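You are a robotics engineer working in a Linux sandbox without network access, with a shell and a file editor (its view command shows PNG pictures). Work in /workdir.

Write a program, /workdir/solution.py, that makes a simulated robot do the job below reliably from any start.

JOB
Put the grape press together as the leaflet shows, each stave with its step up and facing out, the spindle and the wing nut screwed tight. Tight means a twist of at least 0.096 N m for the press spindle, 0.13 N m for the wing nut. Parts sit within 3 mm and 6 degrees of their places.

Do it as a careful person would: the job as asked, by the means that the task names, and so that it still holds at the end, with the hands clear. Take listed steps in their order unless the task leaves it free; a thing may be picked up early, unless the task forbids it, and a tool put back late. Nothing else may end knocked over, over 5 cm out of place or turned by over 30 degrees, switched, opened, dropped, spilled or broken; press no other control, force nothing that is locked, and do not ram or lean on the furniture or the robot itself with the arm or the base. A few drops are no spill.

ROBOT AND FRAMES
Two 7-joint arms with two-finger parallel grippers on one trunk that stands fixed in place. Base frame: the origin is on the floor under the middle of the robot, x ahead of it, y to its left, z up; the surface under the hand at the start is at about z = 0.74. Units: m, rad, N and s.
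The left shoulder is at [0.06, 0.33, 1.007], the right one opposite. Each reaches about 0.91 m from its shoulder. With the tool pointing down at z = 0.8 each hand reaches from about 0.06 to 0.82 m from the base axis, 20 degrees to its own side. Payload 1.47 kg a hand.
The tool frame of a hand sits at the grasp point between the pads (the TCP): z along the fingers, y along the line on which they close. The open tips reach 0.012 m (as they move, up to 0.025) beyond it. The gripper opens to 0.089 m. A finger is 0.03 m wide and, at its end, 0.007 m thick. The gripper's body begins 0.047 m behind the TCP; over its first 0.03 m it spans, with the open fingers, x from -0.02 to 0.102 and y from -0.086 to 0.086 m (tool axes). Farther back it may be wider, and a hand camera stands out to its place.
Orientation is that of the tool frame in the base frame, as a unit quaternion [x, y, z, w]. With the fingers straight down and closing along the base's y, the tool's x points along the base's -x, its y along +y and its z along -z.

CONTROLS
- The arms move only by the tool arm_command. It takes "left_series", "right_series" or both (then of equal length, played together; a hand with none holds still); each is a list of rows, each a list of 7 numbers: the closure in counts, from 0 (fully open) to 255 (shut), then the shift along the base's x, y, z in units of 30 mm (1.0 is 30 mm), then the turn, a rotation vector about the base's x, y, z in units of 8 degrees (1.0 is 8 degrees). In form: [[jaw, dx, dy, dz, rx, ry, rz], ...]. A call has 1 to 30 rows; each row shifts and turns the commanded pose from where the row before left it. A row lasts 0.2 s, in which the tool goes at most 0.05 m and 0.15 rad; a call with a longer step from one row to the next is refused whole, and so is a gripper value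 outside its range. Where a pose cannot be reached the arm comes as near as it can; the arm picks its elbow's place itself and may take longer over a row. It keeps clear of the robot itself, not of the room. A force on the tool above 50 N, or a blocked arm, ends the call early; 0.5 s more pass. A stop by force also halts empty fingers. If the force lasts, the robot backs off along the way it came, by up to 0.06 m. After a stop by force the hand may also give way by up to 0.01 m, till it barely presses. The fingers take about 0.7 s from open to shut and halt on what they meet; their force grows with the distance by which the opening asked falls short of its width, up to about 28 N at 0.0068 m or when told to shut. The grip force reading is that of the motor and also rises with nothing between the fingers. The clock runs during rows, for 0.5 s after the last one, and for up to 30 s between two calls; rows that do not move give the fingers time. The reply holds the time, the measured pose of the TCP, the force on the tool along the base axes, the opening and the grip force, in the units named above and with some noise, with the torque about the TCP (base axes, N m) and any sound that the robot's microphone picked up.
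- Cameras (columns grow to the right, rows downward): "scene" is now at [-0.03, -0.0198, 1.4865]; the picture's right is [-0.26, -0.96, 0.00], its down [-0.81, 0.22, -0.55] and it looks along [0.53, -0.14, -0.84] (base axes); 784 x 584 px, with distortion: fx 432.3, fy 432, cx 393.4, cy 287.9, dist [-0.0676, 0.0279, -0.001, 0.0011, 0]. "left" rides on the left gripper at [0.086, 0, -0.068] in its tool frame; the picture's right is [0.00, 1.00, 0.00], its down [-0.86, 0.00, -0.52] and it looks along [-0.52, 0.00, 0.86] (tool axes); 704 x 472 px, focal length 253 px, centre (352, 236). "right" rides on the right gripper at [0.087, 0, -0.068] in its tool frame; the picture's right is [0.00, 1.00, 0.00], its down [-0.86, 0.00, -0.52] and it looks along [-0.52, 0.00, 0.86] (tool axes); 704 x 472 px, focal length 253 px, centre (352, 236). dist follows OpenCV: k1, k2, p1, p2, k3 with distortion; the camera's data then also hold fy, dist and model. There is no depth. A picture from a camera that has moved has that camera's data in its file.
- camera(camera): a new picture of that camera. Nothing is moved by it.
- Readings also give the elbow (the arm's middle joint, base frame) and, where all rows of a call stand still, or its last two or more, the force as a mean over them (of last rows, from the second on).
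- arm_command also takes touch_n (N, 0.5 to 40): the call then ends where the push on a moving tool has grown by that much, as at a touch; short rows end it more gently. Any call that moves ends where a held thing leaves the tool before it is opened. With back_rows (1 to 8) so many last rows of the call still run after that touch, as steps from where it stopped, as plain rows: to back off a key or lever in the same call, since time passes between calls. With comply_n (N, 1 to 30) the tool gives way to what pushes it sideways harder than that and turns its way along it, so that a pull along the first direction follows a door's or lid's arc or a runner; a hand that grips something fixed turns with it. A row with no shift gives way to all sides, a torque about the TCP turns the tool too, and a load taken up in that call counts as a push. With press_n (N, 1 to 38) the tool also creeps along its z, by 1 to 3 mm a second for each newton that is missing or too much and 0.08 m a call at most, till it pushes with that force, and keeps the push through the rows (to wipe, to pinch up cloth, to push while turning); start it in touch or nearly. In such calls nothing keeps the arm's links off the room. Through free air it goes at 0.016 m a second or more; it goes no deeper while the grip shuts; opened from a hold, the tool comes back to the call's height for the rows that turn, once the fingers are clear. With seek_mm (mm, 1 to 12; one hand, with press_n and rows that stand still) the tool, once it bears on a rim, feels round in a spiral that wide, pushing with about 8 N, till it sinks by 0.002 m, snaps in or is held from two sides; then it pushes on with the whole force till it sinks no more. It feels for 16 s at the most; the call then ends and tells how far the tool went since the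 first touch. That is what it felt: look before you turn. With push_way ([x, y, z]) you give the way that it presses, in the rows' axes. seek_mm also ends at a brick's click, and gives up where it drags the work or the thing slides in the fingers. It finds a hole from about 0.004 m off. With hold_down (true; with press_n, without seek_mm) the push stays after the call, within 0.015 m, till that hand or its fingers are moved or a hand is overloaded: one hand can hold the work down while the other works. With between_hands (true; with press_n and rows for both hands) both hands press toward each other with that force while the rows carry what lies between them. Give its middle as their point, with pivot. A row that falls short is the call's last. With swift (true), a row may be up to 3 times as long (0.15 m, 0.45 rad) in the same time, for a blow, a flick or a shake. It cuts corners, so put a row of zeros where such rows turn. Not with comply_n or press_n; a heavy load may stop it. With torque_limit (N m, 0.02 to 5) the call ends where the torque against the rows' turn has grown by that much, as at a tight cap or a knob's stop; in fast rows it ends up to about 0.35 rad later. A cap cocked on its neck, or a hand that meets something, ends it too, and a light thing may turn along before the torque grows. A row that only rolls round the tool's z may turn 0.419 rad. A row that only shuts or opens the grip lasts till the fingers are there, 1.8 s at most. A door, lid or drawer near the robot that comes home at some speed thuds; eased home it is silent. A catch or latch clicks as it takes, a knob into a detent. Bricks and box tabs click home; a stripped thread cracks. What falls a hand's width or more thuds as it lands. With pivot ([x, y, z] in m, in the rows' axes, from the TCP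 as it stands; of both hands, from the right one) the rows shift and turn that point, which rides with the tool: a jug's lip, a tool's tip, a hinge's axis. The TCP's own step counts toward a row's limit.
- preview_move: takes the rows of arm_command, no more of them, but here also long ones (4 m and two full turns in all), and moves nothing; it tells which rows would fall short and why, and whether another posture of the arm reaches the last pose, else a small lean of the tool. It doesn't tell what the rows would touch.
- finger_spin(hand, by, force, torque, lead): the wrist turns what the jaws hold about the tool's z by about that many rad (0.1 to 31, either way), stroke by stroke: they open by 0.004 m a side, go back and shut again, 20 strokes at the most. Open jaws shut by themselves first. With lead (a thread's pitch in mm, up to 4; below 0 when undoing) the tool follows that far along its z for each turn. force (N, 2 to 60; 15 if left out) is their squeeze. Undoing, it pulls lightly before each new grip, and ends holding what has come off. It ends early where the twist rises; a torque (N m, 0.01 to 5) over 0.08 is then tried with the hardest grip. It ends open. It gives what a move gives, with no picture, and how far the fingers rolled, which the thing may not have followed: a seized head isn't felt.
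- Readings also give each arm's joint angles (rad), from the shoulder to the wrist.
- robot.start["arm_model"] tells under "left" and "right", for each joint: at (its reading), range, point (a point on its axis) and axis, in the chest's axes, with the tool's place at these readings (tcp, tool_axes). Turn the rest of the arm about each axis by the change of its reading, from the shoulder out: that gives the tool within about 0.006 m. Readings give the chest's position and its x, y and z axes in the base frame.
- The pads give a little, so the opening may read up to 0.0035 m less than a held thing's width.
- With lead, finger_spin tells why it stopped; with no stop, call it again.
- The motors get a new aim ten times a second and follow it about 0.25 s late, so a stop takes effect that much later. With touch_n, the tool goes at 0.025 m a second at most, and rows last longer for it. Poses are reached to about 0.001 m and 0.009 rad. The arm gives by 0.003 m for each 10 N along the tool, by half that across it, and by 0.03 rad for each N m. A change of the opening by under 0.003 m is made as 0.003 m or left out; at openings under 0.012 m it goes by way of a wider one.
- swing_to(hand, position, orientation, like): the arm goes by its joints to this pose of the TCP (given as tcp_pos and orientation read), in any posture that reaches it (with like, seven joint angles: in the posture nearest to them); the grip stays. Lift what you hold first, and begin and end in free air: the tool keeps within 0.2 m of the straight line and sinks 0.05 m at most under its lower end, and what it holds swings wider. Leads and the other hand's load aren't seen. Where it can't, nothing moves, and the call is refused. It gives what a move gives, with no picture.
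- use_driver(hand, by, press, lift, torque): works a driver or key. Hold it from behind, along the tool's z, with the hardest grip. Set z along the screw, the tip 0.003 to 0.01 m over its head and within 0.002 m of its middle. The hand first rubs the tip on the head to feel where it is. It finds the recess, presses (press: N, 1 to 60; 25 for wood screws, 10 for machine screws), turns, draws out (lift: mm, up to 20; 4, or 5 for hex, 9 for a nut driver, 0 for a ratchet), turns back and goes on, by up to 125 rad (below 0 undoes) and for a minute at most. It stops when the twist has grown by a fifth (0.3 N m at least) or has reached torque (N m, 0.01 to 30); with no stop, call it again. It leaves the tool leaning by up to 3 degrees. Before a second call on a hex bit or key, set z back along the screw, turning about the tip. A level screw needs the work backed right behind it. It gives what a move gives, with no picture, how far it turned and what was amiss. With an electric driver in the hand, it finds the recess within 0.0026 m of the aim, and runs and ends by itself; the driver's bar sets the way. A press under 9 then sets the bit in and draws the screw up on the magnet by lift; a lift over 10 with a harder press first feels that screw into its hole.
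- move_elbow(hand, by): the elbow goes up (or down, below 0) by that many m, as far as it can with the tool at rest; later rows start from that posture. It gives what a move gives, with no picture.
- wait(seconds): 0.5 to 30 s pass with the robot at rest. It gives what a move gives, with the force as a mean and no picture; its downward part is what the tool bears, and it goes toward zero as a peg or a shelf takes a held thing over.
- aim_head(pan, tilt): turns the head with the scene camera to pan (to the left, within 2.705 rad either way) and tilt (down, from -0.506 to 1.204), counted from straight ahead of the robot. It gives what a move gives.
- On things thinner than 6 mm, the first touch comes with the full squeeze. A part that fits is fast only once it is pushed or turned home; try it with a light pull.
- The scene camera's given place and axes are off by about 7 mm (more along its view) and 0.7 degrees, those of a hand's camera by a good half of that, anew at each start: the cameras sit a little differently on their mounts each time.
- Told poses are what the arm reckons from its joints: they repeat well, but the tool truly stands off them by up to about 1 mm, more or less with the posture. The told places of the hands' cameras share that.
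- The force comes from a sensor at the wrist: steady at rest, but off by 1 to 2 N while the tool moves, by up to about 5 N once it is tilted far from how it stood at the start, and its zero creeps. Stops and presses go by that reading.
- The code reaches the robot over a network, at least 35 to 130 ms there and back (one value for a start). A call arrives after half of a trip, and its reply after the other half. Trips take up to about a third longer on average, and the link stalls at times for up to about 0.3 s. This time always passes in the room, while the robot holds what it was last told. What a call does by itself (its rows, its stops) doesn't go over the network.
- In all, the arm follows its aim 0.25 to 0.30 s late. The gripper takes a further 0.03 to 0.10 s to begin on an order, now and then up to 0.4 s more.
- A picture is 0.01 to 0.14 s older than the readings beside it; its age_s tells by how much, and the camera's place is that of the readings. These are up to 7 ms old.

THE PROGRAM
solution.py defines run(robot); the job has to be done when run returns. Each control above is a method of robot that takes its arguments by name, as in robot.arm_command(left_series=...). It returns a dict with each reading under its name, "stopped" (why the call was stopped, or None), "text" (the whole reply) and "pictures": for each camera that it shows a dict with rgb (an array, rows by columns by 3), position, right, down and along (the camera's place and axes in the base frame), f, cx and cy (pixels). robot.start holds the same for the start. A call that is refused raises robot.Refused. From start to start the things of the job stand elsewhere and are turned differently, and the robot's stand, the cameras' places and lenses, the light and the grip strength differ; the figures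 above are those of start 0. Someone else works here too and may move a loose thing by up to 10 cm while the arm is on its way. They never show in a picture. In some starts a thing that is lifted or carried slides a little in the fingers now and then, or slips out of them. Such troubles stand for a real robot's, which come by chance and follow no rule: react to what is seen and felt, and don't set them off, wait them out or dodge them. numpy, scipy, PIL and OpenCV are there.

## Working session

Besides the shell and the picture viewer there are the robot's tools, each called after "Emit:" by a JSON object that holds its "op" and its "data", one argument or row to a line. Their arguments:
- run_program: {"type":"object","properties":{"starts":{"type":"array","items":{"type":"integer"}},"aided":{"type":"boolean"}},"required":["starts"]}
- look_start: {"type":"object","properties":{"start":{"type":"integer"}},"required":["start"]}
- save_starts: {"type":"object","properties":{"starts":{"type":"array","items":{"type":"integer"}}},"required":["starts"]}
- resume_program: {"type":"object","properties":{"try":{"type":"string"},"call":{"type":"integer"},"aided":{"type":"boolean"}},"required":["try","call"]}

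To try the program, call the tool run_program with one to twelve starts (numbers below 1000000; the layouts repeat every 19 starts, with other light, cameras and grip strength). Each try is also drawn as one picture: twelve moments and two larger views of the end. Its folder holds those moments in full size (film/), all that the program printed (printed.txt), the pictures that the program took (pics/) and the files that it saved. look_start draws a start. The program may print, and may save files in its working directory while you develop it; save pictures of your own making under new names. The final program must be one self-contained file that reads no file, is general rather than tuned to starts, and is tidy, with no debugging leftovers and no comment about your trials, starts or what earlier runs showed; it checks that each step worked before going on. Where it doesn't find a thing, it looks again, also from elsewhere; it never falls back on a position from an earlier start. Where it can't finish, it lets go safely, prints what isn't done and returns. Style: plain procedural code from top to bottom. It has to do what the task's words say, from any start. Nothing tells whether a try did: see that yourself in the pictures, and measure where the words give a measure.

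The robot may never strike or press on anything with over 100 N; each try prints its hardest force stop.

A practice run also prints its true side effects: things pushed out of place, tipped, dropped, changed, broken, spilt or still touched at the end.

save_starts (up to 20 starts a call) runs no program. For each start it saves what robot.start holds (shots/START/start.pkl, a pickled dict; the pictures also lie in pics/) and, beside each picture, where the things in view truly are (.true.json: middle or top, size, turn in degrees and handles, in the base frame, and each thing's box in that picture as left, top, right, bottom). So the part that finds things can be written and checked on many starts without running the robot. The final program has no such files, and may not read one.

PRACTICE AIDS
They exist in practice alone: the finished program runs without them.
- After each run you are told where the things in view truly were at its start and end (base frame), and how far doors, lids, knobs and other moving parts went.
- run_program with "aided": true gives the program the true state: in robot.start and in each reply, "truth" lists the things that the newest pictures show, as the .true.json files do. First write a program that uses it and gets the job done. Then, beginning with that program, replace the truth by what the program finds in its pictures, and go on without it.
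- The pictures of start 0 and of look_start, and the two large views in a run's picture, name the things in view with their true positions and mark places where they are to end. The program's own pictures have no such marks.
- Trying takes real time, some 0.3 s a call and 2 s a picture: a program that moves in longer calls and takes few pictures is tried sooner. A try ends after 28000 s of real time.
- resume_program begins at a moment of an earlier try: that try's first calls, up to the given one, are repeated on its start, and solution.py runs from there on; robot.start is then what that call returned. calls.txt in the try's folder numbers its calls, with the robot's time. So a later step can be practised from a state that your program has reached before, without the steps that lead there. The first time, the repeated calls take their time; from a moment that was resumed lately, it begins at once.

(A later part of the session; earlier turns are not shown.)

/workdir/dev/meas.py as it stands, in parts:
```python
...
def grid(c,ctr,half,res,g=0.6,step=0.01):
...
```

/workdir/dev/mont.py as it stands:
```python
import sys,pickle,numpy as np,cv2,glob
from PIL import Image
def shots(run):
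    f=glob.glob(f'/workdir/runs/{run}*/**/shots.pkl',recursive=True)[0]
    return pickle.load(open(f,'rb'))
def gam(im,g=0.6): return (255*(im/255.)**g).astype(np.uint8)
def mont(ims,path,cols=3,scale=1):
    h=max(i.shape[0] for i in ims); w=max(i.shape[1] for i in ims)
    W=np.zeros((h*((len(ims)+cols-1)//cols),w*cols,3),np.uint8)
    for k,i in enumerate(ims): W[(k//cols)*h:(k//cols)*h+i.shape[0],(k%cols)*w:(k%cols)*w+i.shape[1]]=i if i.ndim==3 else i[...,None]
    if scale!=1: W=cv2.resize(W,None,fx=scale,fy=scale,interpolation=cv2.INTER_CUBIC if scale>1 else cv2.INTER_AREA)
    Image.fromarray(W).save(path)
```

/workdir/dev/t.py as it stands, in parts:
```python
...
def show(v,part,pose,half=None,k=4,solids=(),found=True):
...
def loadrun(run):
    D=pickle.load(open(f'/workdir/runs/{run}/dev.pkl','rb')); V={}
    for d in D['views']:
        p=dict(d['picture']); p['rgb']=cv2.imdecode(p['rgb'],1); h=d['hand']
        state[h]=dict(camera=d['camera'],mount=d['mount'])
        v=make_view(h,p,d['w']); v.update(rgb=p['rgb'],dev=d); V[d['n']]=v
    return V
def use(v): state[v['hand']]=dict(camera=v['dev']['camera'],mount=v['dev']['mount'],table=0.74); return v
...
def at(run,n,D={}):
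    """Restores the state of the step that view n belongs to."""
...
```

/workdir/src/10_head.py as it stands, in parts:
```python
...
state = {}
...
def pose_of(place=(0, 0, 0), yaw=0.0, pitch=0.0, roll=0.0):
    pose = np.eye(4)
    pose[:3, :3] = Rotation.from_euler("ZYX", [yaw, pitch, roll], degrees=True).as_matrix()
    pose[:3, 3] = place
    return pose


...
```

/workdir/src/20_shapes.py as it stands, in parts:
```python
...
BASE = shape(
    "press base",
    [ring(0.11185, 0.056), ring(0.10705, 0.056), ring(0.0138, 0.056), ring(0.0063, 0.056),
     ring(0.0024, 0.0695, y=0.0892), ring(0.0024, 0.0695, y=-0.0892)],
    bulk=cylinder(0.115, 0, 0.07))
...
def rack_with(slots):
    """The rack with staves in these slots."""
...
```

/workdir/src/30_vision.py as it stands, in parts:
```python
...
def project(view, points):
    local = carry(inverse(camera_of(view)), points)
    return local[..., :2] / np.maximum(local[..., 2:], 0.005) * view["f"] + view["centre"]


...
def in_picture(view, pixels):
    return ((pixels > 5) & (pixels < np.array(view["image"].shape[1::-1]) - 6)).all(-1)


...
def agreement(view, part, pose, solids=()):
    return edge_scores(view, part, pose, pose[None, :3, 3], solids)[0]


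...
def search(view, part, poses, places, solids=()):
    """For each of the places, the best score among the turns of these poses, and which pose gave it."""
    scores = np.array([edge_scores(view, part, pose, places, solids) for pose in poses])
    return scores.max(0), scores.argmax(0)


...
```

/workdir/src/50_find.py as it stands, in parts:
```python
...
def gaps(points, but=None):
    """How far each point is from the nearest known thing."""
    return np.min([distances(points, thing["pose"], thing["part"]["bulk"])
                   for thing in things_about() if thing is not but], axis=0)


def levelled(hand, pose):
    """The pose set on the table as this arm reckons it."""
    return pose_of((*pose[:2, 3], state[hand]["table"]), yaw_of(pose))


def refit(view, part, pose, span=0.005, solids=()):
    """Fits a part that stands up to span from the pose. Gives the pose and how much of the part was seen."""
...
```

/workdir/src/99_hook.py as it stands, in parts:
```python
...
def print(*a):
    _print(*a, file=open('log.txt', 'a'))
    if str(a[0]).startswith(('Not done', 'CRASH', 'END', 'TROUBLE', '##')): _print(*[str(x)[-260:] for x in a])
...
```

View /workdir/pics/m.png

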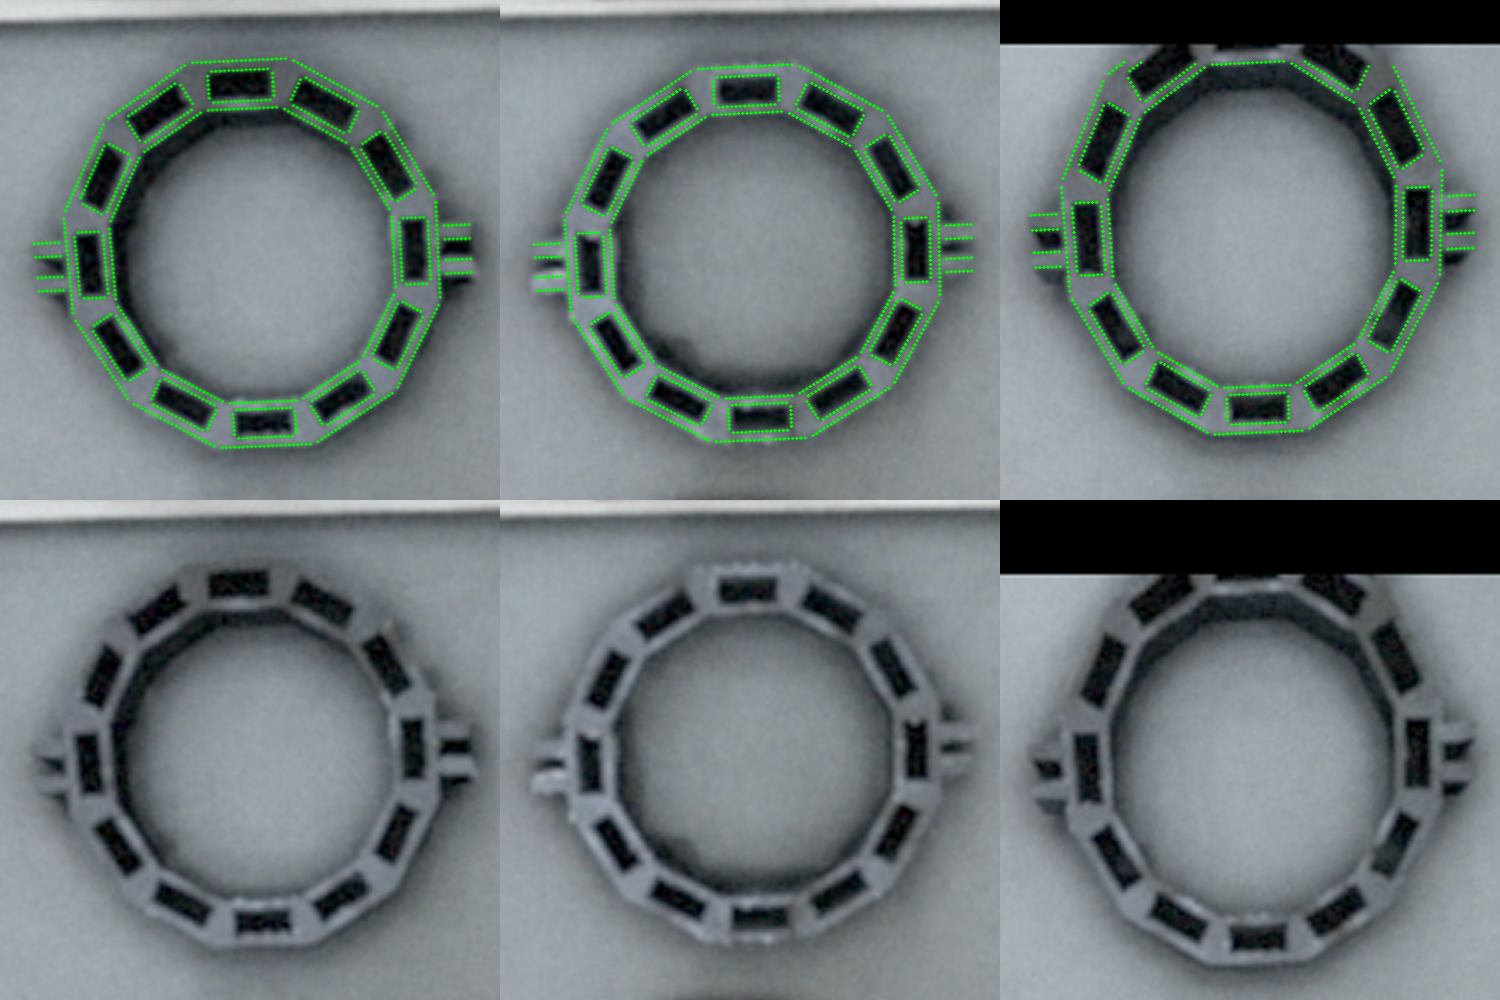

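```bash
cd /workdir && cat > dev/t61.py <<'E'
exec(open('/workdir/dev/t.py').read())
V=loadrun('045_start176')
at('045_start176',64)
R=rack_with(list(range(12)))
v=use(V[60]); state['loose']=[]; state['built']=[(BASE,np.eye(4))]
ims=[]
for y in (0.0406,0.0906,0.1406,0.1905):
    p=pose_of((0.5544+(y-0.0906)*0.044,y,0.7401),177.5)
    p,q=refit(v,R,p,0.004); print(y,p[:3,3]*1000,q,agreement(v,R,p), gaps(p[None,:3,3]))
    ims.append(cv2.resize(show(v,R,p,k=700),(700,700)))
cv2.imwrite('/workdir/pics/m.png',np.vstack([np.hstack(ims[:2]),np.hstack(ims[2:])])[...,::-1])
places = grid(levelled('left', v['tool'])[:3, 3], 0.42, 0.003)
places = places[in_picture(v, project(v, places))]
places = places[gaps(places + [0, 0, 0.001]) > 0.01]
print(np.median(places,0))
poses = [pose_of(np.median(places, axis=0), yaw) for yaw in R["yaws"]]
scores, which = search(v, R, poses, places)
for _ in range(8):
    b=scores.argmax(); print(places[b]*1000,R['yaws'][which[b]],scores[b]); scores[np.linalg.norm(places - places[b], axis=1) < 0.02] = -1
E
python dev/t61.py; grep -h "candidates/refit stave rack" runs/045_*/log.txt runs/035_*/log.txt| cut -c1-90 | head -80
```

```text
   FIT v60 candidates/refit stave rack [230.0 -33.8 740.3|-179.9 t0.0] q0.34 moved [0.1 0.
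   FIT v60 candidates/refit stave rack [230.1 -79.1 740.4|-179.9 t0.0] q0.36 moved [0.0 -0
   FIT v60 candidates/refit stave rack [230.0 -56.9 740.3|-180.0 t0.0] q0.35 moved [0.1 -0
   FIT v63 candidates/refit stave rack [625.2 258.2 740.2|169.7 t0.0] q0.94 moved [0.1 -0.
   FIT v63 candidates/refit stave rack [634.1 307.3 740.4|169.7 t0.0] q0.78 moved [0.2 -0.
   FIT v63 candidates/refit stave rack [594.8 283.8 740.2|169.7 t0.0] q0.50 moved [-0.5 -0
   FIT v60 candidates/refit stave rack [608.3 308.3 740.7|-174.9 t0.0] q0.88 moved [0.5 -0
   FIT v60 candidates/refit stave rack [603.9 358.0 740.7|-174.9 t0.0] q0.71 moved [-0.0 -
   FIT v60 candidates/refit stave rack [556.2 339.5 740.8|-174.8 t0.0] q0.38 moved [0.8 0.
   FIT v60 candidates/refit stave rack [555.4 93.5 739.7|177.5 t0.0] q0.80 moved [-0.4 0.2
   FIT v60 candidates/refit stave rack [559.7 193.4 739.9|177.5 t0.0] q0.79 moved [0.3 0.4
   FIT v60 candidates/refit stave rack [557.5 143.7 739.9|177.5 t0.0] q0.95 moved [0.5 0.1
   FIT v60 candidates/refit stave rack [523.5 212.2 740.9|179.3 t0.0] q0.92 moved [0.5 -0.
   FIT v60 candidates/refit stave rack [522.9 162.2 741.0|179.3 t0.0] q0.83 moved [0.1 -0.
   FIT v60 candidates/refit stave rack [524.2 262.2 740.8|179.3 t0.0] q0.75 moved [-0.2 -0
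   FIT v60 candidates/refit stave rack [554.4 90.6 740.1|177.5 t0.0] q0.82 moved [-0.2 0.3
   FIT v60 candidates/refit stave rack [558.8 190.5 740.2|177.5 t0.0] q0.80 moved [0.4 0.5
   FIT v60 candidates/refit stave rack [552.3 40.6 740.1|177.5 t0.0] q0.73 moved [-0.0 0.3
   FIT v60 candidates/refit stave rack [617.3 255.7 740.2|-179.3 t0.0] q0.93 moved [-0.4 -
   FIT v60 candidates/refit stave rack [557.5 255.1 740.3|-179.3 t0.0] q0.56 moved [0.4 -0
   FIT v60 candidates/refit stave rack [566.8 290.4 740.5|-179.2 t0.0] q0.41 moved [0.1 -0
   FIT v60 candidates/refit stave rack [580.4 262.4 740.2|170.2 t0.0] q0.24 moved [0.7 0.6
   FIT v60 candidates/refit stave rack [632.8 233.6 740.4|169.9 t0.0] q0.55 moved [0.5 -0.
   FIT v60 candidates/refit stave rack [691.9 223.2 740.3|169.8 t0.0] q0.88 moved [0.2 0.8
   FIT v63 candidates/refit stave rack [691.6 223.0 740.1|169.8 t0.0] q0.89 moved [-0.2 -0
   FIT v63 candidates/refit stave rack [700.5 272.3 740.1|169.8 t0.0] q0.73 moved [-0.1 -0
   FIT v63 candidates/refit stave rack [682.8 173.9 740.3|169.8 t0.0] q0.74 moved [0.6 -0.
   FIT v60 candidates/refit stave rack [571.7 285.4 740.9|169.5 t0.0] q0.62 moved [-0.1 -0
   FIT v60 candidates/refit stave rack [621.8 225.3 740.6|169.5 t0.0] q0.76 moved [0.7 0.3
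   FIT v60 candidates/refit stave rack [580.7 334.8 741.0|169.6 t0.0] q0.55 moved [-0.1 -0
   FIT v63 candidates/refit stave rack [631.0 276.0 740.6|169.5 t0.0] q0.94 moved [0.6 -0.
   FIT v63 candidates/refit stave rack [640.1 325.1 740.8|169.6 t0.0] q0.77 moved [-0.4 -0
   FIT v63 candidates/refit stave rack [621.9 226.9 740.8|169.5 t0.0] q0.80 moved [0.7 -0.
   FIT v60 candidates/refit stave rack [225.4 -64.3 741.1|179.9 t0.0] q0.33 moved [-0.0 0.
   FIT v60 candidates/refit stave rack [579.5 290.8 741.0|169.7 t0.0] q0.44 moved [-1.2 0.
   FIT v60 candidates/refit stave rack [570.4 241.1 740.9|169.7 t0.0] q0.40 moved [-1.1 0.
   FIT v63 candidates/refit stave rack [623.2 257.8 741.2|169.8 t0.0] q0.86 moved [0.6 0.1
   FIT v63 candidates/refit stave rack [632.1 306.9 741.2|169.8 t0.0] q0.70 moved [-0.2 -0
   FIT v63 candidates/refit stave rack [614.3 208.7 741.3|169.8 t0.0] q0.70 moved [0.5 0.1
   FIT v60 candidates/refit stave rack [607.7 306.0 740.2|-174.9 t0.0] q0.92 moved [0.3 0.
   FIT v60 candidates/refit stave rack [603.3 355.9 740.2|-174.9 t0.0] q0.75 moved [-0.2 0
   FIT v60 candidates/refit stave rack [612.1 256.4 740.4|-174.9 t0.0] q0.79 moved [-0.1 -
   FIT v60 candidates/refit stave rack [599.2 283.4 740.5|166.7 t0.0] q0.85 moved [0.5 0.4
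   FIT v60 candidates/refit stave rack [540.9 297.3 740.4|166.7 t0.0] q0.53 moved [0.0 -0.
   FIT v60 candidates/refit stave rack [610.7 331.9 740.4|166.7 t0.0] q0.71 moved [0.1 -0.
   FIT v60 candidates/refit stave rack [643.0 259.8 740.5|173.9 t0.0] q0.95 moved [-0.2 0.
   FIT v60 candidates/refit stave rack [637.7 210.1 740.6|173.9 t0.0] q0.84 moved [0.2 0.1
   FIT v60 candidates/refit stave rack [632.4 160.5 740.6|173.9 t0.0] q0.73 moved [-0.5 -0
   FIT v60 candidates/refit stave rack [641.9 261.0 740.3|173.9 t0.0] q0.81 moved [0.7 0.1
   FIT v60 candidates/refit stave rack [647.2 310.6 740.2|173.9 t0.0] q0.65 moved [0.3 0.4
   FIT v60 candidates/refit stave rack [587.6 316.7 740.1|174.0 t0.0] q0.39 moved [0.9 0.4
   FIT v60 candidates/refit stave rack [523.3 212.5 740.6|179.3 t0.0] q0.94 moved [-0.4 0.
   FIT v60 candidates/refit stave rack [522.7 162.5 740.5|179.3 t0.0] q0.83 moved [0.2 0.4
   FIT v60 candidates/refit stave rack [489.2 231.3 740.9|179.4 t0.0] q0.50 moved [0.8 -0.
   FIT v60 candidates/refit stave rack [535.0 203.8 740.9|173.3 t0.0] q0.94 moved [-0.1 -0
   FIT v60 candidates/refit stave rack [529.1 154.2 741.0|173.3 t0.0] q0.82 moved [-0.3 0.
   FIT v60 candidates/refit stave rack [540.8 253.5 740.9|173.3 t0.0] q0.78 moved [0.0 0.2
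   FIT v60 candidates/refit stave rack [225.4 -178.7 740.7|-179.3 t0.0] q0.49 moved [-0.5 
   FIT v60 candidates/refit stave rack [226.1 -144.5 740.6|179.8 t0.0] q0.49 moved [-1.2 -
   FIT v60 candidates/refit stave rack [226.2 -121.3 740.5|179.8 t0.0] q0.50 moved [-2.2 -
   FIT v63 candidates/refit stave rack [634.1 191.2 740.5|-174.5 t0.0] q0.87 moved [-0.1 -
   FIT v63 candidates/refit stave rack [638.9 141.3 740.5|-174.5 t0.0] q0.72 moved [0.1 -0
   FIT v63 candidates/refit stave rack [629.3 240.9 740.5|-174.5 t0.0] q0.71 moved [-0.4 -
   FIT v60 candidates/refit stave rack [654.3 227.1 741.1|177.5 t0.0] q0.83 moved [-0.5 -0
   FIT v60 candidates/refit stave rack [658.7 327.1 741.3|177.4 t0.0] q0.79 moved [0.0 -0.
   FIT v60 candidates/refit stave rack [656.5 277.2 741.1|177.4 t0.0] q0.97 moved [0.2 -0.
   FIT v60 candidates/refit stave rack [540.7 305.7 740.2|-177.3 t0.0] q0.81 moved [0.1 0.
   FIT v60 candidates/refit stave rack [543.0 255.9 740.1|-177.3 t0.0] q0.69 moved [0.7 0.
   FIT v60 candidates/refit stave rack [489.2 343.5 740.4|-177.5 t0.0] q0.32 moved [-0.5 -
   FIT v60 candidates/refit stave rack [691.7 255.7 741.3|162.1 t0.0] q0.95 moved [-0.4 -0
   FIT v60 candidates/refit stave rack [649.7 322.0 741.6|162.1 t0.0] q0.51 moved [-0.3 -0
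   FIT v60 candidates/refit stave rack [576.5 272.1 741.3|162.1 t0.0] q0.29 moved [0.6 0.4
   FIT v60 candidates/refit stave rack [564.8 100.7 740.3|177.9 t0.0] q0.96 moved [-0.3 0.
   FIT v60 candidates/refit stave rack [504.8 102.9 740.3|177.9 t0.0] q0.61 moved [-0.4 0.
   FIT v60 candidates/refit stave rack [562.9 50.7 740.4|177.9 t0.0] q0.82 moved [-0.4 0.4
   FIT v60 candidates/refit stave rack [515.6 185.4 740.2|173.6 t0.0] q0.93 moved [0.4 0.0
   FIT v60 candidates/refit stave rack [510.0 135.7 740.3|173.6 t0.0] q0.81 moved [-0.0 -0
   FIT v60 candidates/refit stave rack [521.2 235.0 740.3|173.6 t0.0] q0.76 moved [-0.2 0.
   FIT v60 candidates/refit stave rack [680.6 170.2 740.4|178.7 t0.0] q0.95 moved [-0.3 0.
   FIT v60 candidates/refit stave rack [620.6 171.4 740.3|178.8 t0.0] q0.59 moved [-0.4 -0Traceback (most recent call last):
  File "/workdir/dev/t61.py", line 9, in <module>
    p,q=refit(v,R,p,0.004); print(y,p[:3,3]*1000,q,agreement(v,R,p), gaps(p[None,:3,3]))
                                                                     ~~~~^^^^^^^^^^^^^^
  File "<string>", line 682, in gaps
  File "<string>", line 667, in things_about
KeyError: 'press'
```

View /workdir/pics/m.png

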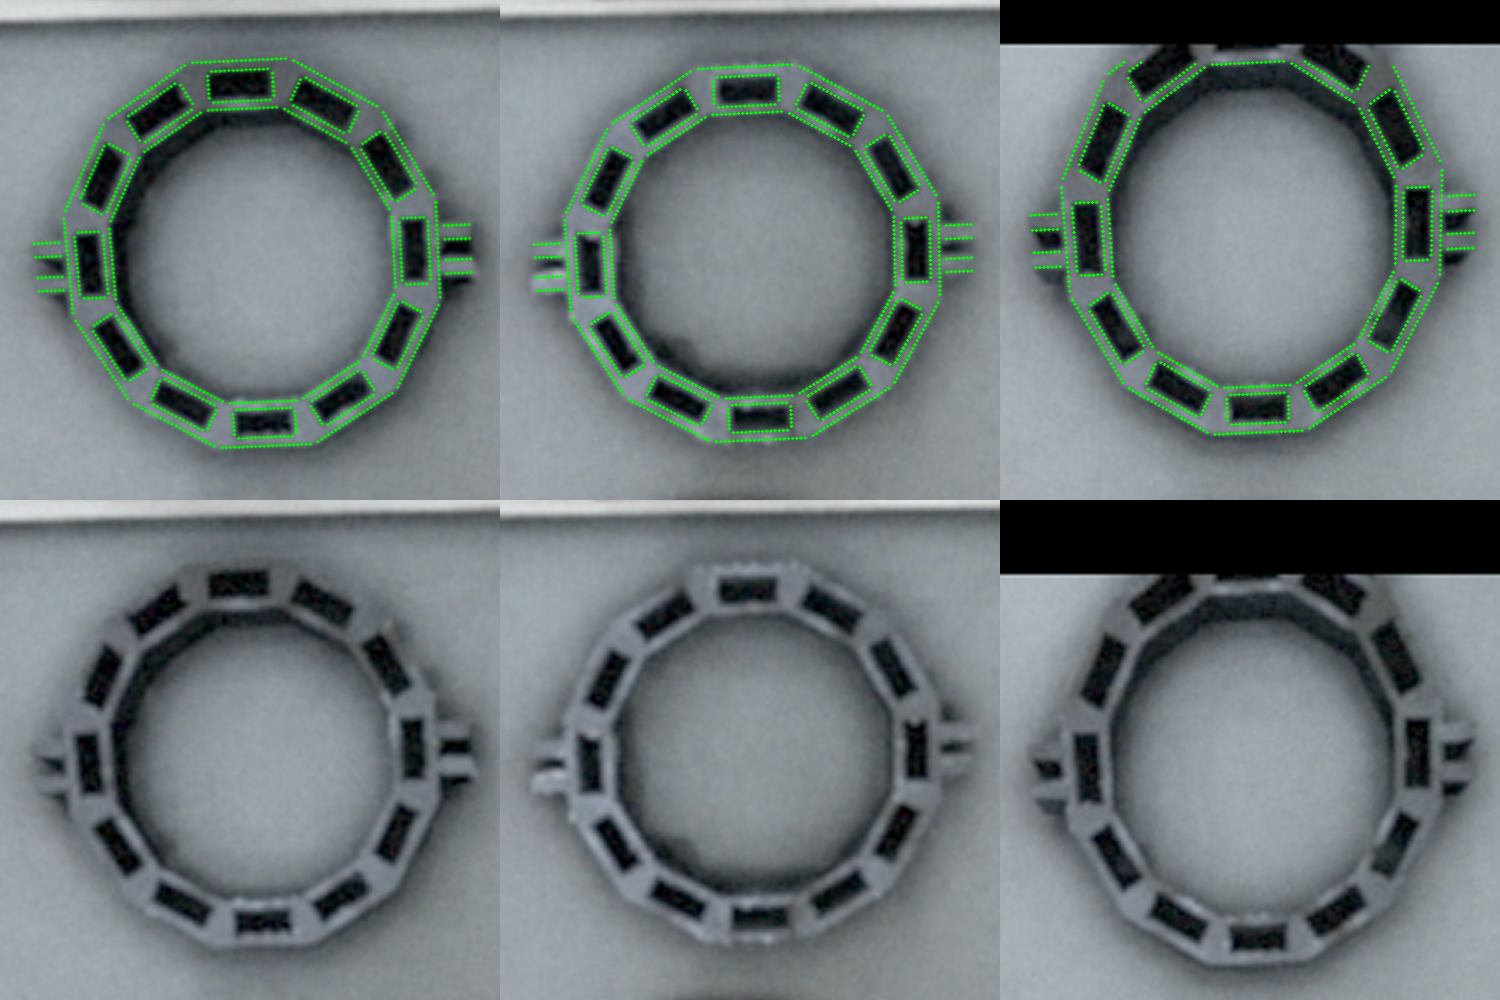

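```bash
cd /workdir && sed -i "s/at('045_start176',64)/at('045_start176',65)/" dev/t61.py && python dev/t61.py; ls runs/*/dev.pkl | wc -l;  ls runs/*/dev.pkl | tr '\n' ' '; nproc; grep -n -E "TROUBLE|##|STEP 1[3-9]" runs/045_start176/log.txt | cut -c1-170 | tail -50
```

```text
0.0406 [552.3   40.56 739.96] 0.7368932038834951 0.5040145 [0.09]
0.0906 [554.47  90.49 740.01] 0.8144230769230769 0.60094607 [0.13]
0.1406 [556.66 140.47 739.99] 0.9546332046332047 0.7510053 [0.18]
0.1905 [558.85 190.42 740.  ] 0.8053359683794467 0.60791266 [0.23]
[0.28 0.24 0.74]
[555.25  90.91 740.  ] 178 0.41841757
[558.25 189.91 740.  ] 178 0.37882304
[552.25  39.91 740.  ] 178 0.36685324
[558.25 141.91 740.  ] 176 0.33667418
[561.25 240.91 740.  ] 178 0.30905002
[498.25 192.91 740.  ] 178 0.30545056
[504.25 144.91 740.  ] 174 0.27717942
[510.25 174.91 740.  ] 178 0.27579203
55
runs/015_start19/dev.pkl runs/015_start21/dev.pkl runs/016_start0/dev.pkl runs/016_start19/dev.pkl runs/016_start21/dev.pkl runs/017_start0/dev.pkl runs/017_start19/dev.pkl runs/017_start21/dev.pkl runs/018_start0/dev.pkl runs/019_start9/dev.pkl runs/020_start21/dev.pkl runs/021_start80/dev.pkl runs/021_start87/dev.pkl runs/023_start76/dev.pkl runs/024_start89/dev.pkl runs/025_start102/dev.pkl runs/026_start102/dev.pkl runs/028_start121/dev.pkl runs/029_start121/dev.pkl runs/029_start122/dev.pkl runs/029_start123/dev.pkl runs/032_start157/dev.pkl runs/033_start157/dev.pkl runs/034_start0/dev.pkl runs/034_start12/dev.pkl runs/034_start2/dev.pkl runs/034_start3/dev.pkl runs/034_start7/dev.pkl runs/034_start9/dev.pkl runs/035_start171/dev.pkl runs/039_start1/dev.pkl runs/039_start10/dev.pkl runs/039_start11/dev.pkl runs/039_start13/dev.pkl runs/039_start4/dev.pkl runs/039_start5/dev.pkl runs/039_start6/dev.pkl runs/039_start8/dev.pkl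 runs/040_start13/dev.pkl runs/041_start166/dev.pkl runs/042_start171/dev.pkl runs/043_start171/dev.pkl runs/044_start171/dev.pkl runs/045_start123/dev.pkl runs/045_start124/dev.pkl runs/045_start157/dev.pkl runs/045_start165/dev.pkl runs/045_start176/dev.pkl runs/045_start177/dev.pkl runs/045_start178/dev.pkl runs/045_start179/dev.pkl runs/045_start180/dev.pkl runs/045_start181/dev.pkl runs/045_start182/dev.pkl runs/045_start183/dev.pkl 2
136:## doubt c112 stave 0.42
137:TROUBLE c112 a stave isn't to be had from its slot
176:## doubt c140 stave 0.42
177:TROUBLE c140 a stave isn't to be had from its slot
485:STEP 13 the front staves 150 call 375 cpu 55
502:## hunt v394 stave [422.2 -195.0 780.3|59.3 t3.4] 0.45 z1.00
518:## hunt v412 stave [460.1 -207.3 780.0|91.6 t1.1] 0.51 z1.00
519:## spot right [410.9 -310.6 739.7|-135.0 t0.0] tool [413.4 -313.0 829.4|135.0 t8.0] wt 132
564:## doubt c452 stave 0.48
571:## doubt c455 stave 0.48
575:TROUBLE c455 the stave's step faces inward
579:## doubt c457 stave 0.48
583:TROUBLE c457 the stave's step faces inward
584:STEP 13 the front staves 150 call 457 cpu 130
600:## hunt v475 stave [516.5 -221.8 783.4|121.3 t16.9] 0.38 z0.96
616:## hunt v493 stave [424.6 -196.4 779.7|60.6 t1.8] 0.44 z1.00
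632:## hunt v511 stave [591.1 -492.9 798.3|-0.0 t61.9] 0.40 z-0.47
648:## hunt v529 stave [427.6 -198.4 779.7|59.7 t0.5] 0.49 z1.00
649:## spot right [411.3 -309.6 739.7|45.0 t0.0] tool [408.8 -307.1 829.4|135.0 t8.0] wt 131
816:TROUBLE c690 the stave doesn't go in
828:STEP 13 the front staves 150 call 699 cpu 253
845:## hunt v718 stave [383.8 -276.0 757.2|-135.6 t87.2] 0.61 z-0.05
846:## spot right [374.3 -506.4 753.4|135.0 t90.0] tool [387.1 -493.6 770.3|45.0 t0.0] wt 72
884:## hunt v757 stave [375.6 -506.3 753.7|134.8 t89.7] 0.64 z0.01
885:## spot right [331.5 -469.2 739.7|180.0 t0.0] tool [331.5 -490.3 817.2|90.0 t60.0] wt 106
1047:TROUBLE c916 the stave doesn't go in
1059:STEP 13 the front staves 150 call 925 cpu 337
1076:## hunt v944 stave [331.3 -520.7 753.6|-179.8 t89.2] 0.60 z0.01
1077:## spot right [331.9 -469.2 739.7|0.0 t0.0] tool [331.9 -490.3 817.2|90.0 t60.0] wt 106
1230:TROUBLE c1094 the stave doesn't go in
1242:STEP 13 the front staves 150 call 1103 cpu 393
1259:## hunt v1122 stave [385.6 -455.5 745.9|162.8 t89.3] 0.68 z0.01
1260:## spot right [332.4 -509.1 739.7|30.0 t0.0] tool [309.6 -522.2 817.1|30.0 t60.0] wt 78
1267:TROUBLE c1128 the fingers missed the stave
1268:STEP 13 the front staves 150 call 1128 cpu 434
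1285:## hunt v1147 stave [385.8 -455.6 746.0|161.0 t89.3] 0.69 z0.01
1286:## spot right [332.4 -509.1 739.7|30.0 t0.0] tool [309.6 -522.2 817.1|30.0 t60.0] wt 78
1293:TROUBLE c1153 the fingers missed the stave
1294:STEP 13 the front staves 150 call 1153 cpu 473
1311:## hunt v1172 stave [385.9 -455.6 746.3|163.2 t89.4] 0.69 z0.01
1312:## spot right [332.4 -509.1 739.7|30.0 t0.0] tool [309.6 -522.2 817.1|30.0 t60.0] wt 78
1319:TROUBLE c1178 the fingers missed the stave
1320:STEP 13 the front staves 150 call 1178 cpu 514
1337:## hunt v1197 stave [385.6 -455.5 744.8|152.6 t88.8] 0.69 z0.02
1338:## spot right [332.4 -509.1 739.7|30.0 t0.0] tool [309.6 -522.2 817.1|30.0 t60.0] wt 78
1345:TROUBLE c1203 the fingers missed the stave
```

View /workdir/pics/m.png

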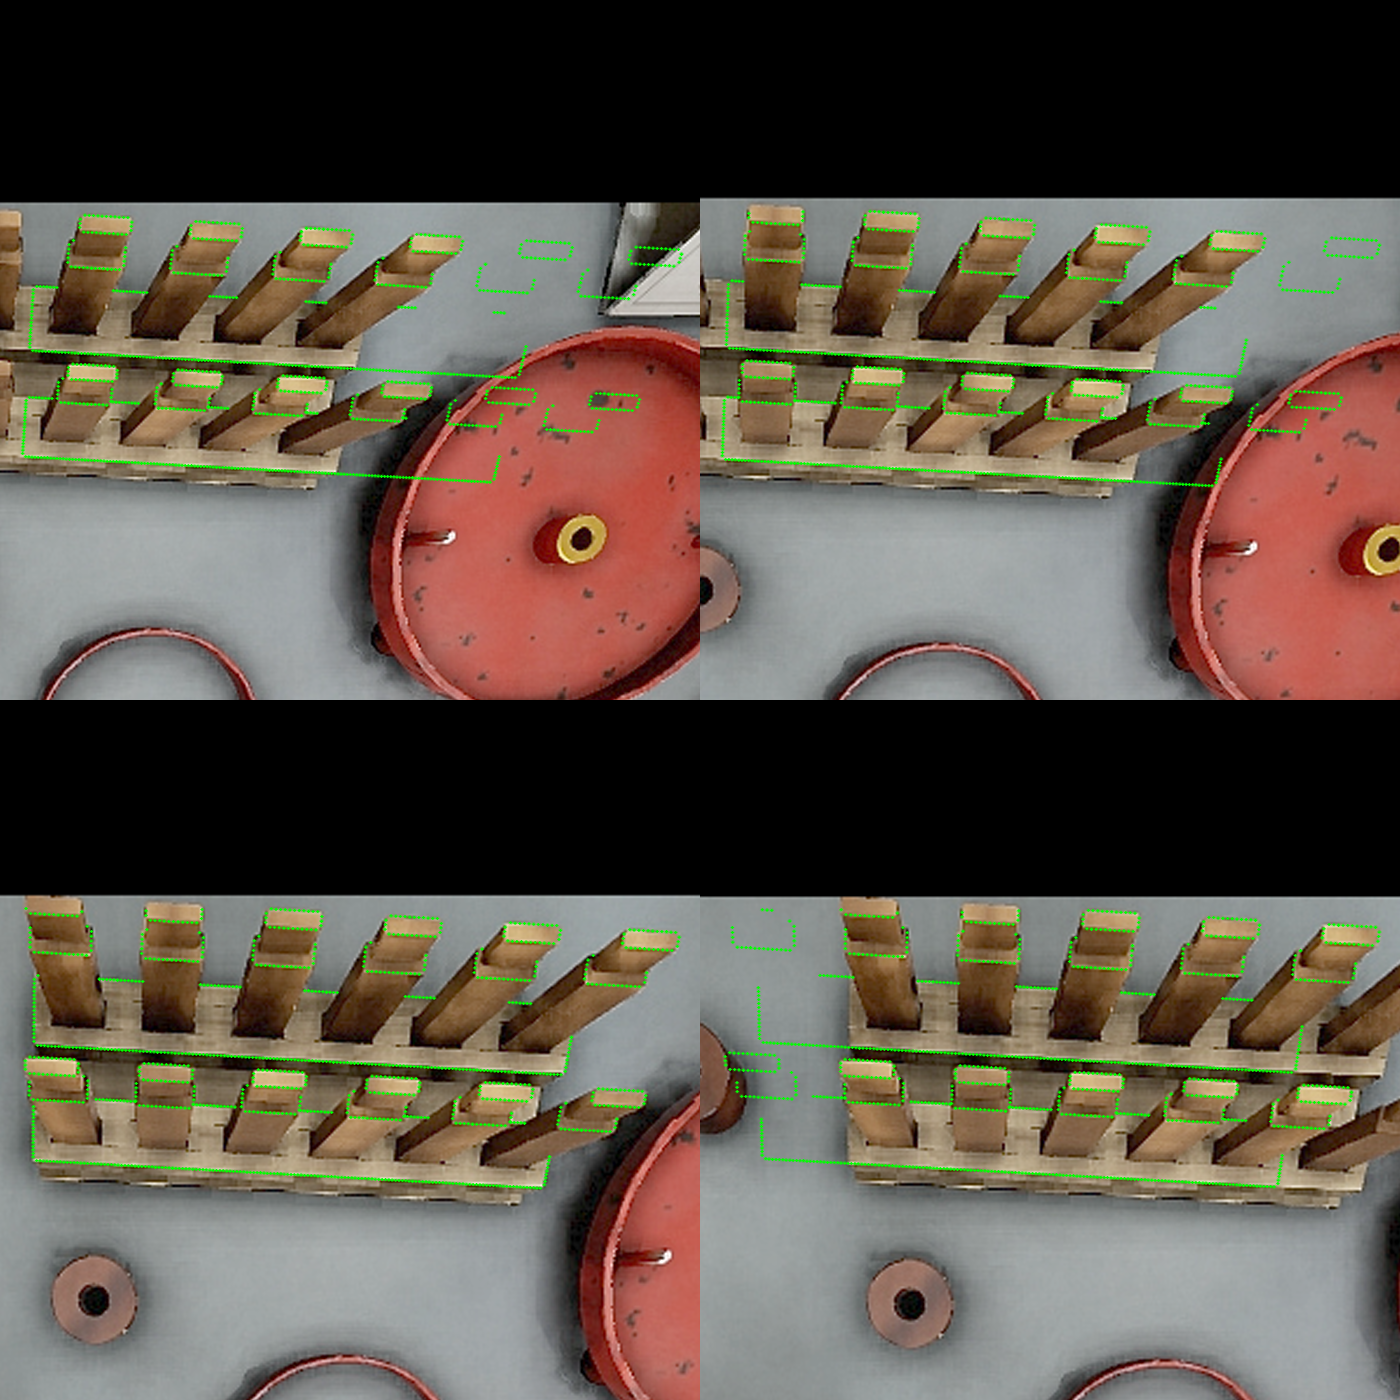

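```bash
cd /workdir && sed -n '1255,1270p;1284,1294p;1310,1320p;1336,1346p' runs/045_start176/log.txt | cut -c1-220; cat dev/th.py dev/th2.py; sed -n '800,828p' runs/045_start176/log.txt | cut -c1-200
```

```text
 c1117 2361 r travel/swing [393.3 -403.4 940.3|-12.3 t0.2] F[-0.7, -0.5, -0.6] T[0.06, -0.12, 0.02] w88.9 
 c1118 2362 r views_round/set_jaws [393.3 -403.5 940.2|-12.4 t0.2] F[-0.9, -0.6, -0.6] T[0.06, -0.15, 0.03] w88.9 
 c1120 2365 r travel/swing [393.3 -403.9 940.3|97.5 t0.2] F[-1.0, -0.2, -0.8] T[0.01, -0.16, 0.02] w88.9 
 c1121 2366 r views_round/set_jaws [393.4 -403.6 940.3|97.5 t0.2] F[-0.8, -0.2, -0.7] T[0.01, -0.14, 0.03] w88.9 
## hunt v1122 stave [385.6 -455.5 745.9|162.8 t89.3] 0.68 z0.01
## spot right [332.4 -509.1 739.7|30.0 t0.0] tool [309.6 -522.2 817.1|30.0 t60.0] wt 78
 c1123 2376 r travel/swing [398.6 -379.1 940.2|84.2 t29.8] F[-1.2, -0.5, -0.9] T[-0.02, -0.16, 0.1] w88.9 
 c1124 2378 r set_aside/travel [398.3 -379.5 872.9|84.2 t29.7] F[-1.0, -0.8, -0.7] T[0.03, -0.13, 0.09] w88.9 
 c1125 2380 r set_aside/set_jaws [398.4 -379.4 873.0|84.2 t29.7] F[-1.1, -0.6, -0.9] T[-0.02, -0.13, 0.09] w41.6 
 c1126 2382 r set_aside/grasp [397.8 -379.4 813.0|84.2 t29.7] F[-0.9, -0.5, -0.7] T[-0.01, -0.12, 0.09] w41.6 
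 c1127 2384 r set_aside/grasp [397.7 -379.1 783.0|84.2 t29.7] F[-1.5, -0.3, -1.0] T[-0.06, -0.19, 0.14] w41.6 
 c1128 2385 r set_aside/grasp [397.9 -378.7 780.2|84.2 t29.7] F[-1.4, -0.5, -0.3] T[-0.01, -0.15, 0.11] w41.6 ['stopped in row 3 (right hand): TOUCH']
TROUBLE c1128 the fingers missed the stave
STEP 13 the front staves 150 call 1128 cpu 434
 c1129 2388 r views_round/travel [398.1 -379.3 940.0|84.2 t29.7] F[-1.3, -0.4, -0.8] T[-0.03, -0.17, 0.12] w41.6 
 c1130 2392 r travel/swing [332.3 -469.6 940.3|-137.2 t0.1] F[-1.0, -0.8, -0.5] T[0.09, -0.16, 0.03] w41.6 
 c1146 2439 r views_round/set_jaws [393.6 -403.4 940.3|97.7 t0.1] F[-0.9, -0.3, -1.3] T[0.02, -0.15, 0.03] w88.4 
## hunt v1147 stave [385.8 -455.6 746.0|161.0 t89.3] 0.69 z0.01
## spot right [332.4 -509.1 739.7|30.0 t0.0] tool [309.6 -522.2 817.1|30.0 t60.0] wt 78
 c1148 2452 r travel/swing [397.7 -379.0 940.9|84.6 t29.4] F[-1.6, -0.7, -0.8] T[0.01, -0.2, 0.13] w88.4 
 c1149 2454 r set_aside/travel [398.0 -379.7 873.1|84.5 t29.3] F[-1.6, -0.9, -0.7] T[0.05, -0.21, 0.14] w88.4 
 c1150 2455 r set_aside/set_jaws [398.0 -379.6 873.2|84.5 t29.3] F[-1.3, -0.8, -0.7] T[0.02, -0.15, 0.11] w42.1 
 c1151 2457 r set_aside/grasp [398.0 -378.9 813.0|84.5 t29.3] F[-0.9, -0.7, -0.3] T[0.06, -0.12, 0.08] w42.1 
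 c1152 2459 r set_aside/grasp [398.2 -379.6 783.1|84.5 t29.3] F[-0.8, -0.4, -0.8] T[-0.03, -0.09, 0.08] w42.1 
 c1153 2461 r set_aside/grasp [398.2 -379.2 780.5|84.5 t29.3] F[-1.1, -0.7, -0.4] T[0.02, -0.12, 0.1] w42.1 ['stopped in row 3 (right hand): TOUCH']
TROUBLE c1153 the fingers missed the stave
STEP 13 the front staves 150 call 1153 cpu 473
 c1171 2516 r views_round/set_jaws [393.2 -403.9 940.0|97.4 t0.1] F[-1.1, -0.8, -0.6] T[0.08, -0.17, 0.03] w88.9 
## hunt v1172 stave [385.9 -455.6 746.3|163.2 t89.4] 0.69 z0.01
## spot right [332.4 -509.1 739.7|30.0 t0.0] tool [309.6 -522.2 817.1|30.0 t60.0] wt 78
 c1173 2529 r travel/swing [398.2 -379.8 940.1|84.4 t29.9] F[-1.2, -0.7, -1.0] T[-0.01, -0.15, 0.11] w88.9 
 c1174 2531 r set_aside/travel [398.2 -379.0 873.6|84.4 t29.7] F[-1.2, -0.6, -0.7] T[-0.01, -0.14, 0.11] w88.9 
 c1175 2532 r set_aside/set_jaws [398.2 -378.9 873.7|84.4 t29.7] F[-1.4, -0.4, -0.7] T[-0.02, -0.17, 0.13] w41.6 
 c1176 2534 r set_aside/grasp [398.6 -379.2 813.4|84.4 t29.7] F[-1.2, -0.6, -1.0] T[-0.03, -0.15, 0.12] w41.6 
 c1177 2536 r set_aside/grasp [398.2 -379.4 783.4|84.4 t29.7] F[-1.4, -0.9, -0.5] T[0.05, -0.17, 0.12] w41.6 
 c1178 2538 r set_aside/grasp [398.1 -379.0 780.5|84.4 t29.8] F[-1.5, -0.5, -0.3] T[-0.02, -0.13, 0.12] w41.6 ['stopped in row 4 (right hand): TOUCH']
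TROUBLE c1178 the fingers missed the stave
STEP 13 the front staves 150 call 1178 cpu 514
 c1196 2595 r views_round/set_jaws [392.9 -404.1 940.0|97.5 t0.1] F[-1.3, -0.6, -1.0] T[0.06, -0.19, 0.03] w88.9 
## hunt v1197 stave [385.6 -455.5 744.8|152.6 t88.8] 0.69 z0.02
## spot right [332.4 -509.1 739.7|30.0 t0.0] tool [309.6 -522.2 817.1|30.0 t60.0] wt 78
 c1198 2609 r travel/swing [397.7 -379.2 940.5|84.0 t29.0] F[-1.1, -0.8, -1.2] T[-0.01, -0.12, 0.1] w88.9 
 c1199 2611 r set_aside/travel [398.0 -379.8 872.6|84.0 t29.0] F[-1.2, -0.5, -1.0] T[-0.02, -0.13, 0.11] w88.9 
 c1200 2613 r set_aside/set_jaws [398.0 -379.8 872.7|84.1 t29.0] F[-1.2, -0.4, -1.1] T[-0.05, -0.13, 0.11] w41.1 
 c1201 2614 r set_aside/grasp [397.7 -379.8 812.8|84.0 t29.0] F[-1.4, -0.6, -1.0] T[-0.03, -0.16, 0.12] w41.1 
 c1202 2617 r set_aside/grasp [397.4 -379.7 782.4|84.0 t29.0] F[-0.7, -0.7, -1.1] T[-0.01, -0.06, 0.07] w41.1 
 c1203 2618 r set_aside/grasp [399.1 -379.6 780.6|84.0 t29.0] F[-1.0, -0.9, -0.9] T[0.01, -0.07, 0.08] w41.1 ['stopped in row 3 (right hand): TOUCH']
TROUBLE c1203 the fingers missed the stave
Not done, because the fingers missed the stave: the front staves, the top hoop, the spindle, the pressing plate, the first block, the second block, the wing nut.
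exec(open('/workdir/dev/t.py').read())
P={p['name']:p for p in list(globals().values()) if isinstance(p,dict) and 'sparse' in p}
ims=[]
for a in sys.argv[1:]:
    r,n=a.split(':'); V=loadrun(r); D=pickle.load(open(f'runs/{r}/dev.pkl','rb'))
    nm,ns,centre,span,s,p,blob=[h for h in D['hunts'] if h[1][-1]==int(n)][0]; state.update(pickle.loads(blob)); m=all_round(P[nm])
    row=[cv2.resize(show(V[k],dict(m,edges=moved(pose_of(m['middle']),m['edges'])),p,half=90 if span<0.1 else 200,k=2),(400,400)) for k in ns]
    cv2.putText(row[0],'%s %.2f'%(a,s),(5,20),0,0.7,(255,0,0),2); ims.append(np.hstack(row))
cv2.imwrite('pics/m.png',np.vstack(ims)[...,::-1])
import os; os.environ['OMP_NUM_THREADS']='1'; os.environ['OPENBLAS_NUM_THREADS']='1'
exec(open('/workdir/dev/t.py').read())
P={p['name']:p for p in list(globals().values()) if isinstance(p,dict) and 'sparse' in p}
for a in sys.argv[1:]:
    r,n=a.split(':'); V=loadrun(r); D=pickle.load(open(f'runs/{r}/dev.pkl','rb'))
    for n in n.split(','):
        nm,ns,centre,span,s,p,blob=[h for h in D['hunts'] if h[1][-1]==int(n)][0]; state.update(pickle.loads(blob))
        f=lambda s,p:'%.2f %s z%.2f'%(s,(p[:3,3]*1000).round(),p[2,2])
        print(r,n,nm,f(s,p),'->',[f(*hunt([V[k] for k in ns],P[nm],centre,span)) for _ in range(2)],flush=True)
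 c675 1410 r sink/rise [397.2 -105.0 943.5|-120.1 t1.2] F[-0.6, -0.1, -0.9] T[0.0, -0.11, 0.04] w12.0 
 c676 1412 r set_in/rise [397.0 -105.4 949.2|-120.1 t1.2] F[-1.1, -0.6, -1.4] T[0.06, -0.17, 0.03] w12.0 
 c677 1413 r stand_stave/set_in [395.4 -107.0 948.9|-120.1 t1.2] F[-0.8, -0.1, -1.7] T[-0.01, -0.14, 0.03] w12.0 
 c678 1416 r sink/rise [395.6 -107.1 943.3|-120.1 t1.2] F[-1.2, -0.1, -0.8] T[0.0, -0.18, 0.04] w12.0 
 c679 1417 r set_in/rise [395.1 -107.1 948.5|-120.1 t1.2] F[-1.0, -0.6, -1.6] T[0.06, -0.17, 0.03] w12.0 
 c680 1419 r stand_stave/set_in [391.4 -99.7 949.1|-120.1 t1.2] F[-0.7, -0.6, -1.5] T[0.06, -0.13, 0.03] w12.0 
 c681 1421 r sink/rise [391.3 -100.5 943.1|-120.2 t1.3] F[-0.7, 0.2, 0.6] T[-0.03, -0.14, 0.03] w12.0 
 c682 1422 r set_in/rise [391.7 -100.2 948.5|-120.1 t1.2] F[-0.6, -0.2, -1.7] T[0.01, -0.12, 0.03] w12.0 
 c683 1424 r stand_stave/set_in [393.1 -99.5 948.5|-120.1 t1.2] F[-1.0, -0.5, -1.8] T[0.05, -0.17, 0.03] w12.0 
 c684 1426 r sink/rise [393.6 -98.9 943.2|-120.2 t1.3] F[-1.1, -0.3, 0.9] T[-0.01, -0.16, 0.03] w12.0 
 c685 1428 r set_in/rise [392.9 -99.0 948.0|-120.1 t1.2] F[-1.0, 0.0, -1.9] T[-0.03, -0.18, 0.03] w12.0 
 c686 1429 r stand_stave/set_in [395.2 -98.7 948.0|-120.1 t1.2] F[-1.2, 0.0, -1.6] T[-0.02, -0.2, 0.03] w12.0 
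 c687 1431 r sink/rise [395.2 -98.1 943.3|-120.2 t1.3] F[-1.1, -0.2, 1.1] T[0.04, -0.19, 0.03] w12.0 
 c688 1432 r set_in/rise [395.0 -98.4 948.2|-120.1 t1.2] F[-0.6, 0.2, -2.0] T[-0.05, -0.12, 0.03] w12.0 
 c689 1434 r stand_stave/set_in [390.1 -102.9 947.8|-120.1 t1.2] F[-0.4, 0.1, -1.7] T[-0.04, -0.09, 0.03] w12.0 
 c690 1436 r sink/rise [390.7 -102.6 943.4|-120.1 t1.2] F[-0.8, 0.0, -0.7] T[-0.04, -0.13, 0.03] w12.0 ['stopped in row 9 (right hand): TOUCH']
TROUBLE c690 the stave doesn't go in
  SET stave right calls 129 off [ 3.8  5.3 22.4]
 c691 1438 r put_down/travel [390.5 -102.7 1063.2|-120.1 t1.2] F[-0.8, -0.2, -1.9] T[0.0, -0.14, 0.03] w12.0 
 c692 1445 r travel/swing [414.9 -305.9 1061.1|135.0 t0.1] F[-1.1, 0.2, -1.8] T[-0.05, -0.18, 0.03] w12.0 
 c693 1448 r put_down/travel [415.2 -306.2 910.2|135.0 t0.2] F[-1.1, -0.2, -1.7] T[0.0, -0.17, 0.03] w12.0 
 c694 1450 r put_down/set_in [415.1 -306.2 888.0|135.0 t0.2] F[-0.7, -0.3, -1.7] T[0.02, -0.12, 0.04] w12.0 
 c695 1452 r put_down/set_in [415.2 -306.2 888.0|135.0 t0.2] F[-0.6, -0.3, -1.5] T[0.02, -0.1, 0.04] w12.0 
 c696 1455 r sink/rise [415.3 -307.0 878.1|135.0 t0.2] F[-0.7, 0.0, -1.7] T[-0.02, -0.12, 0.04] w12.0 
 c697 1456 r sink/rise [415.3 -307.0 878.2|135.0 t0.2] F[-0.8, -0.1, -1.5] T[-0.02, -0.13, 0.04] w12.0 
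  SET stave right calls 4 off [-0.6 -0.1 -2.4]
 c698 1458 r let_go/set_jaws [415.3 -307.0 878.2|135.0 t0.2] F[-0.9, 0.0, -1.3] T[-0.02, -0.16, 0.04] w22.1 
 c699 1459 r let_go/rise [415.2 -306.9 903.2|135.0 t0.2] F[-1.1, 0.2, -1.3] T[-0.07, -0.18, 0.03] w22.1 
STEP 13 the front staves 150 call 699 cpu 253
```

```bash
cd /workdir && python dev/th.py 045_start176:1122 045_start176:394 045_start176:412
```

```text
(no output)
```

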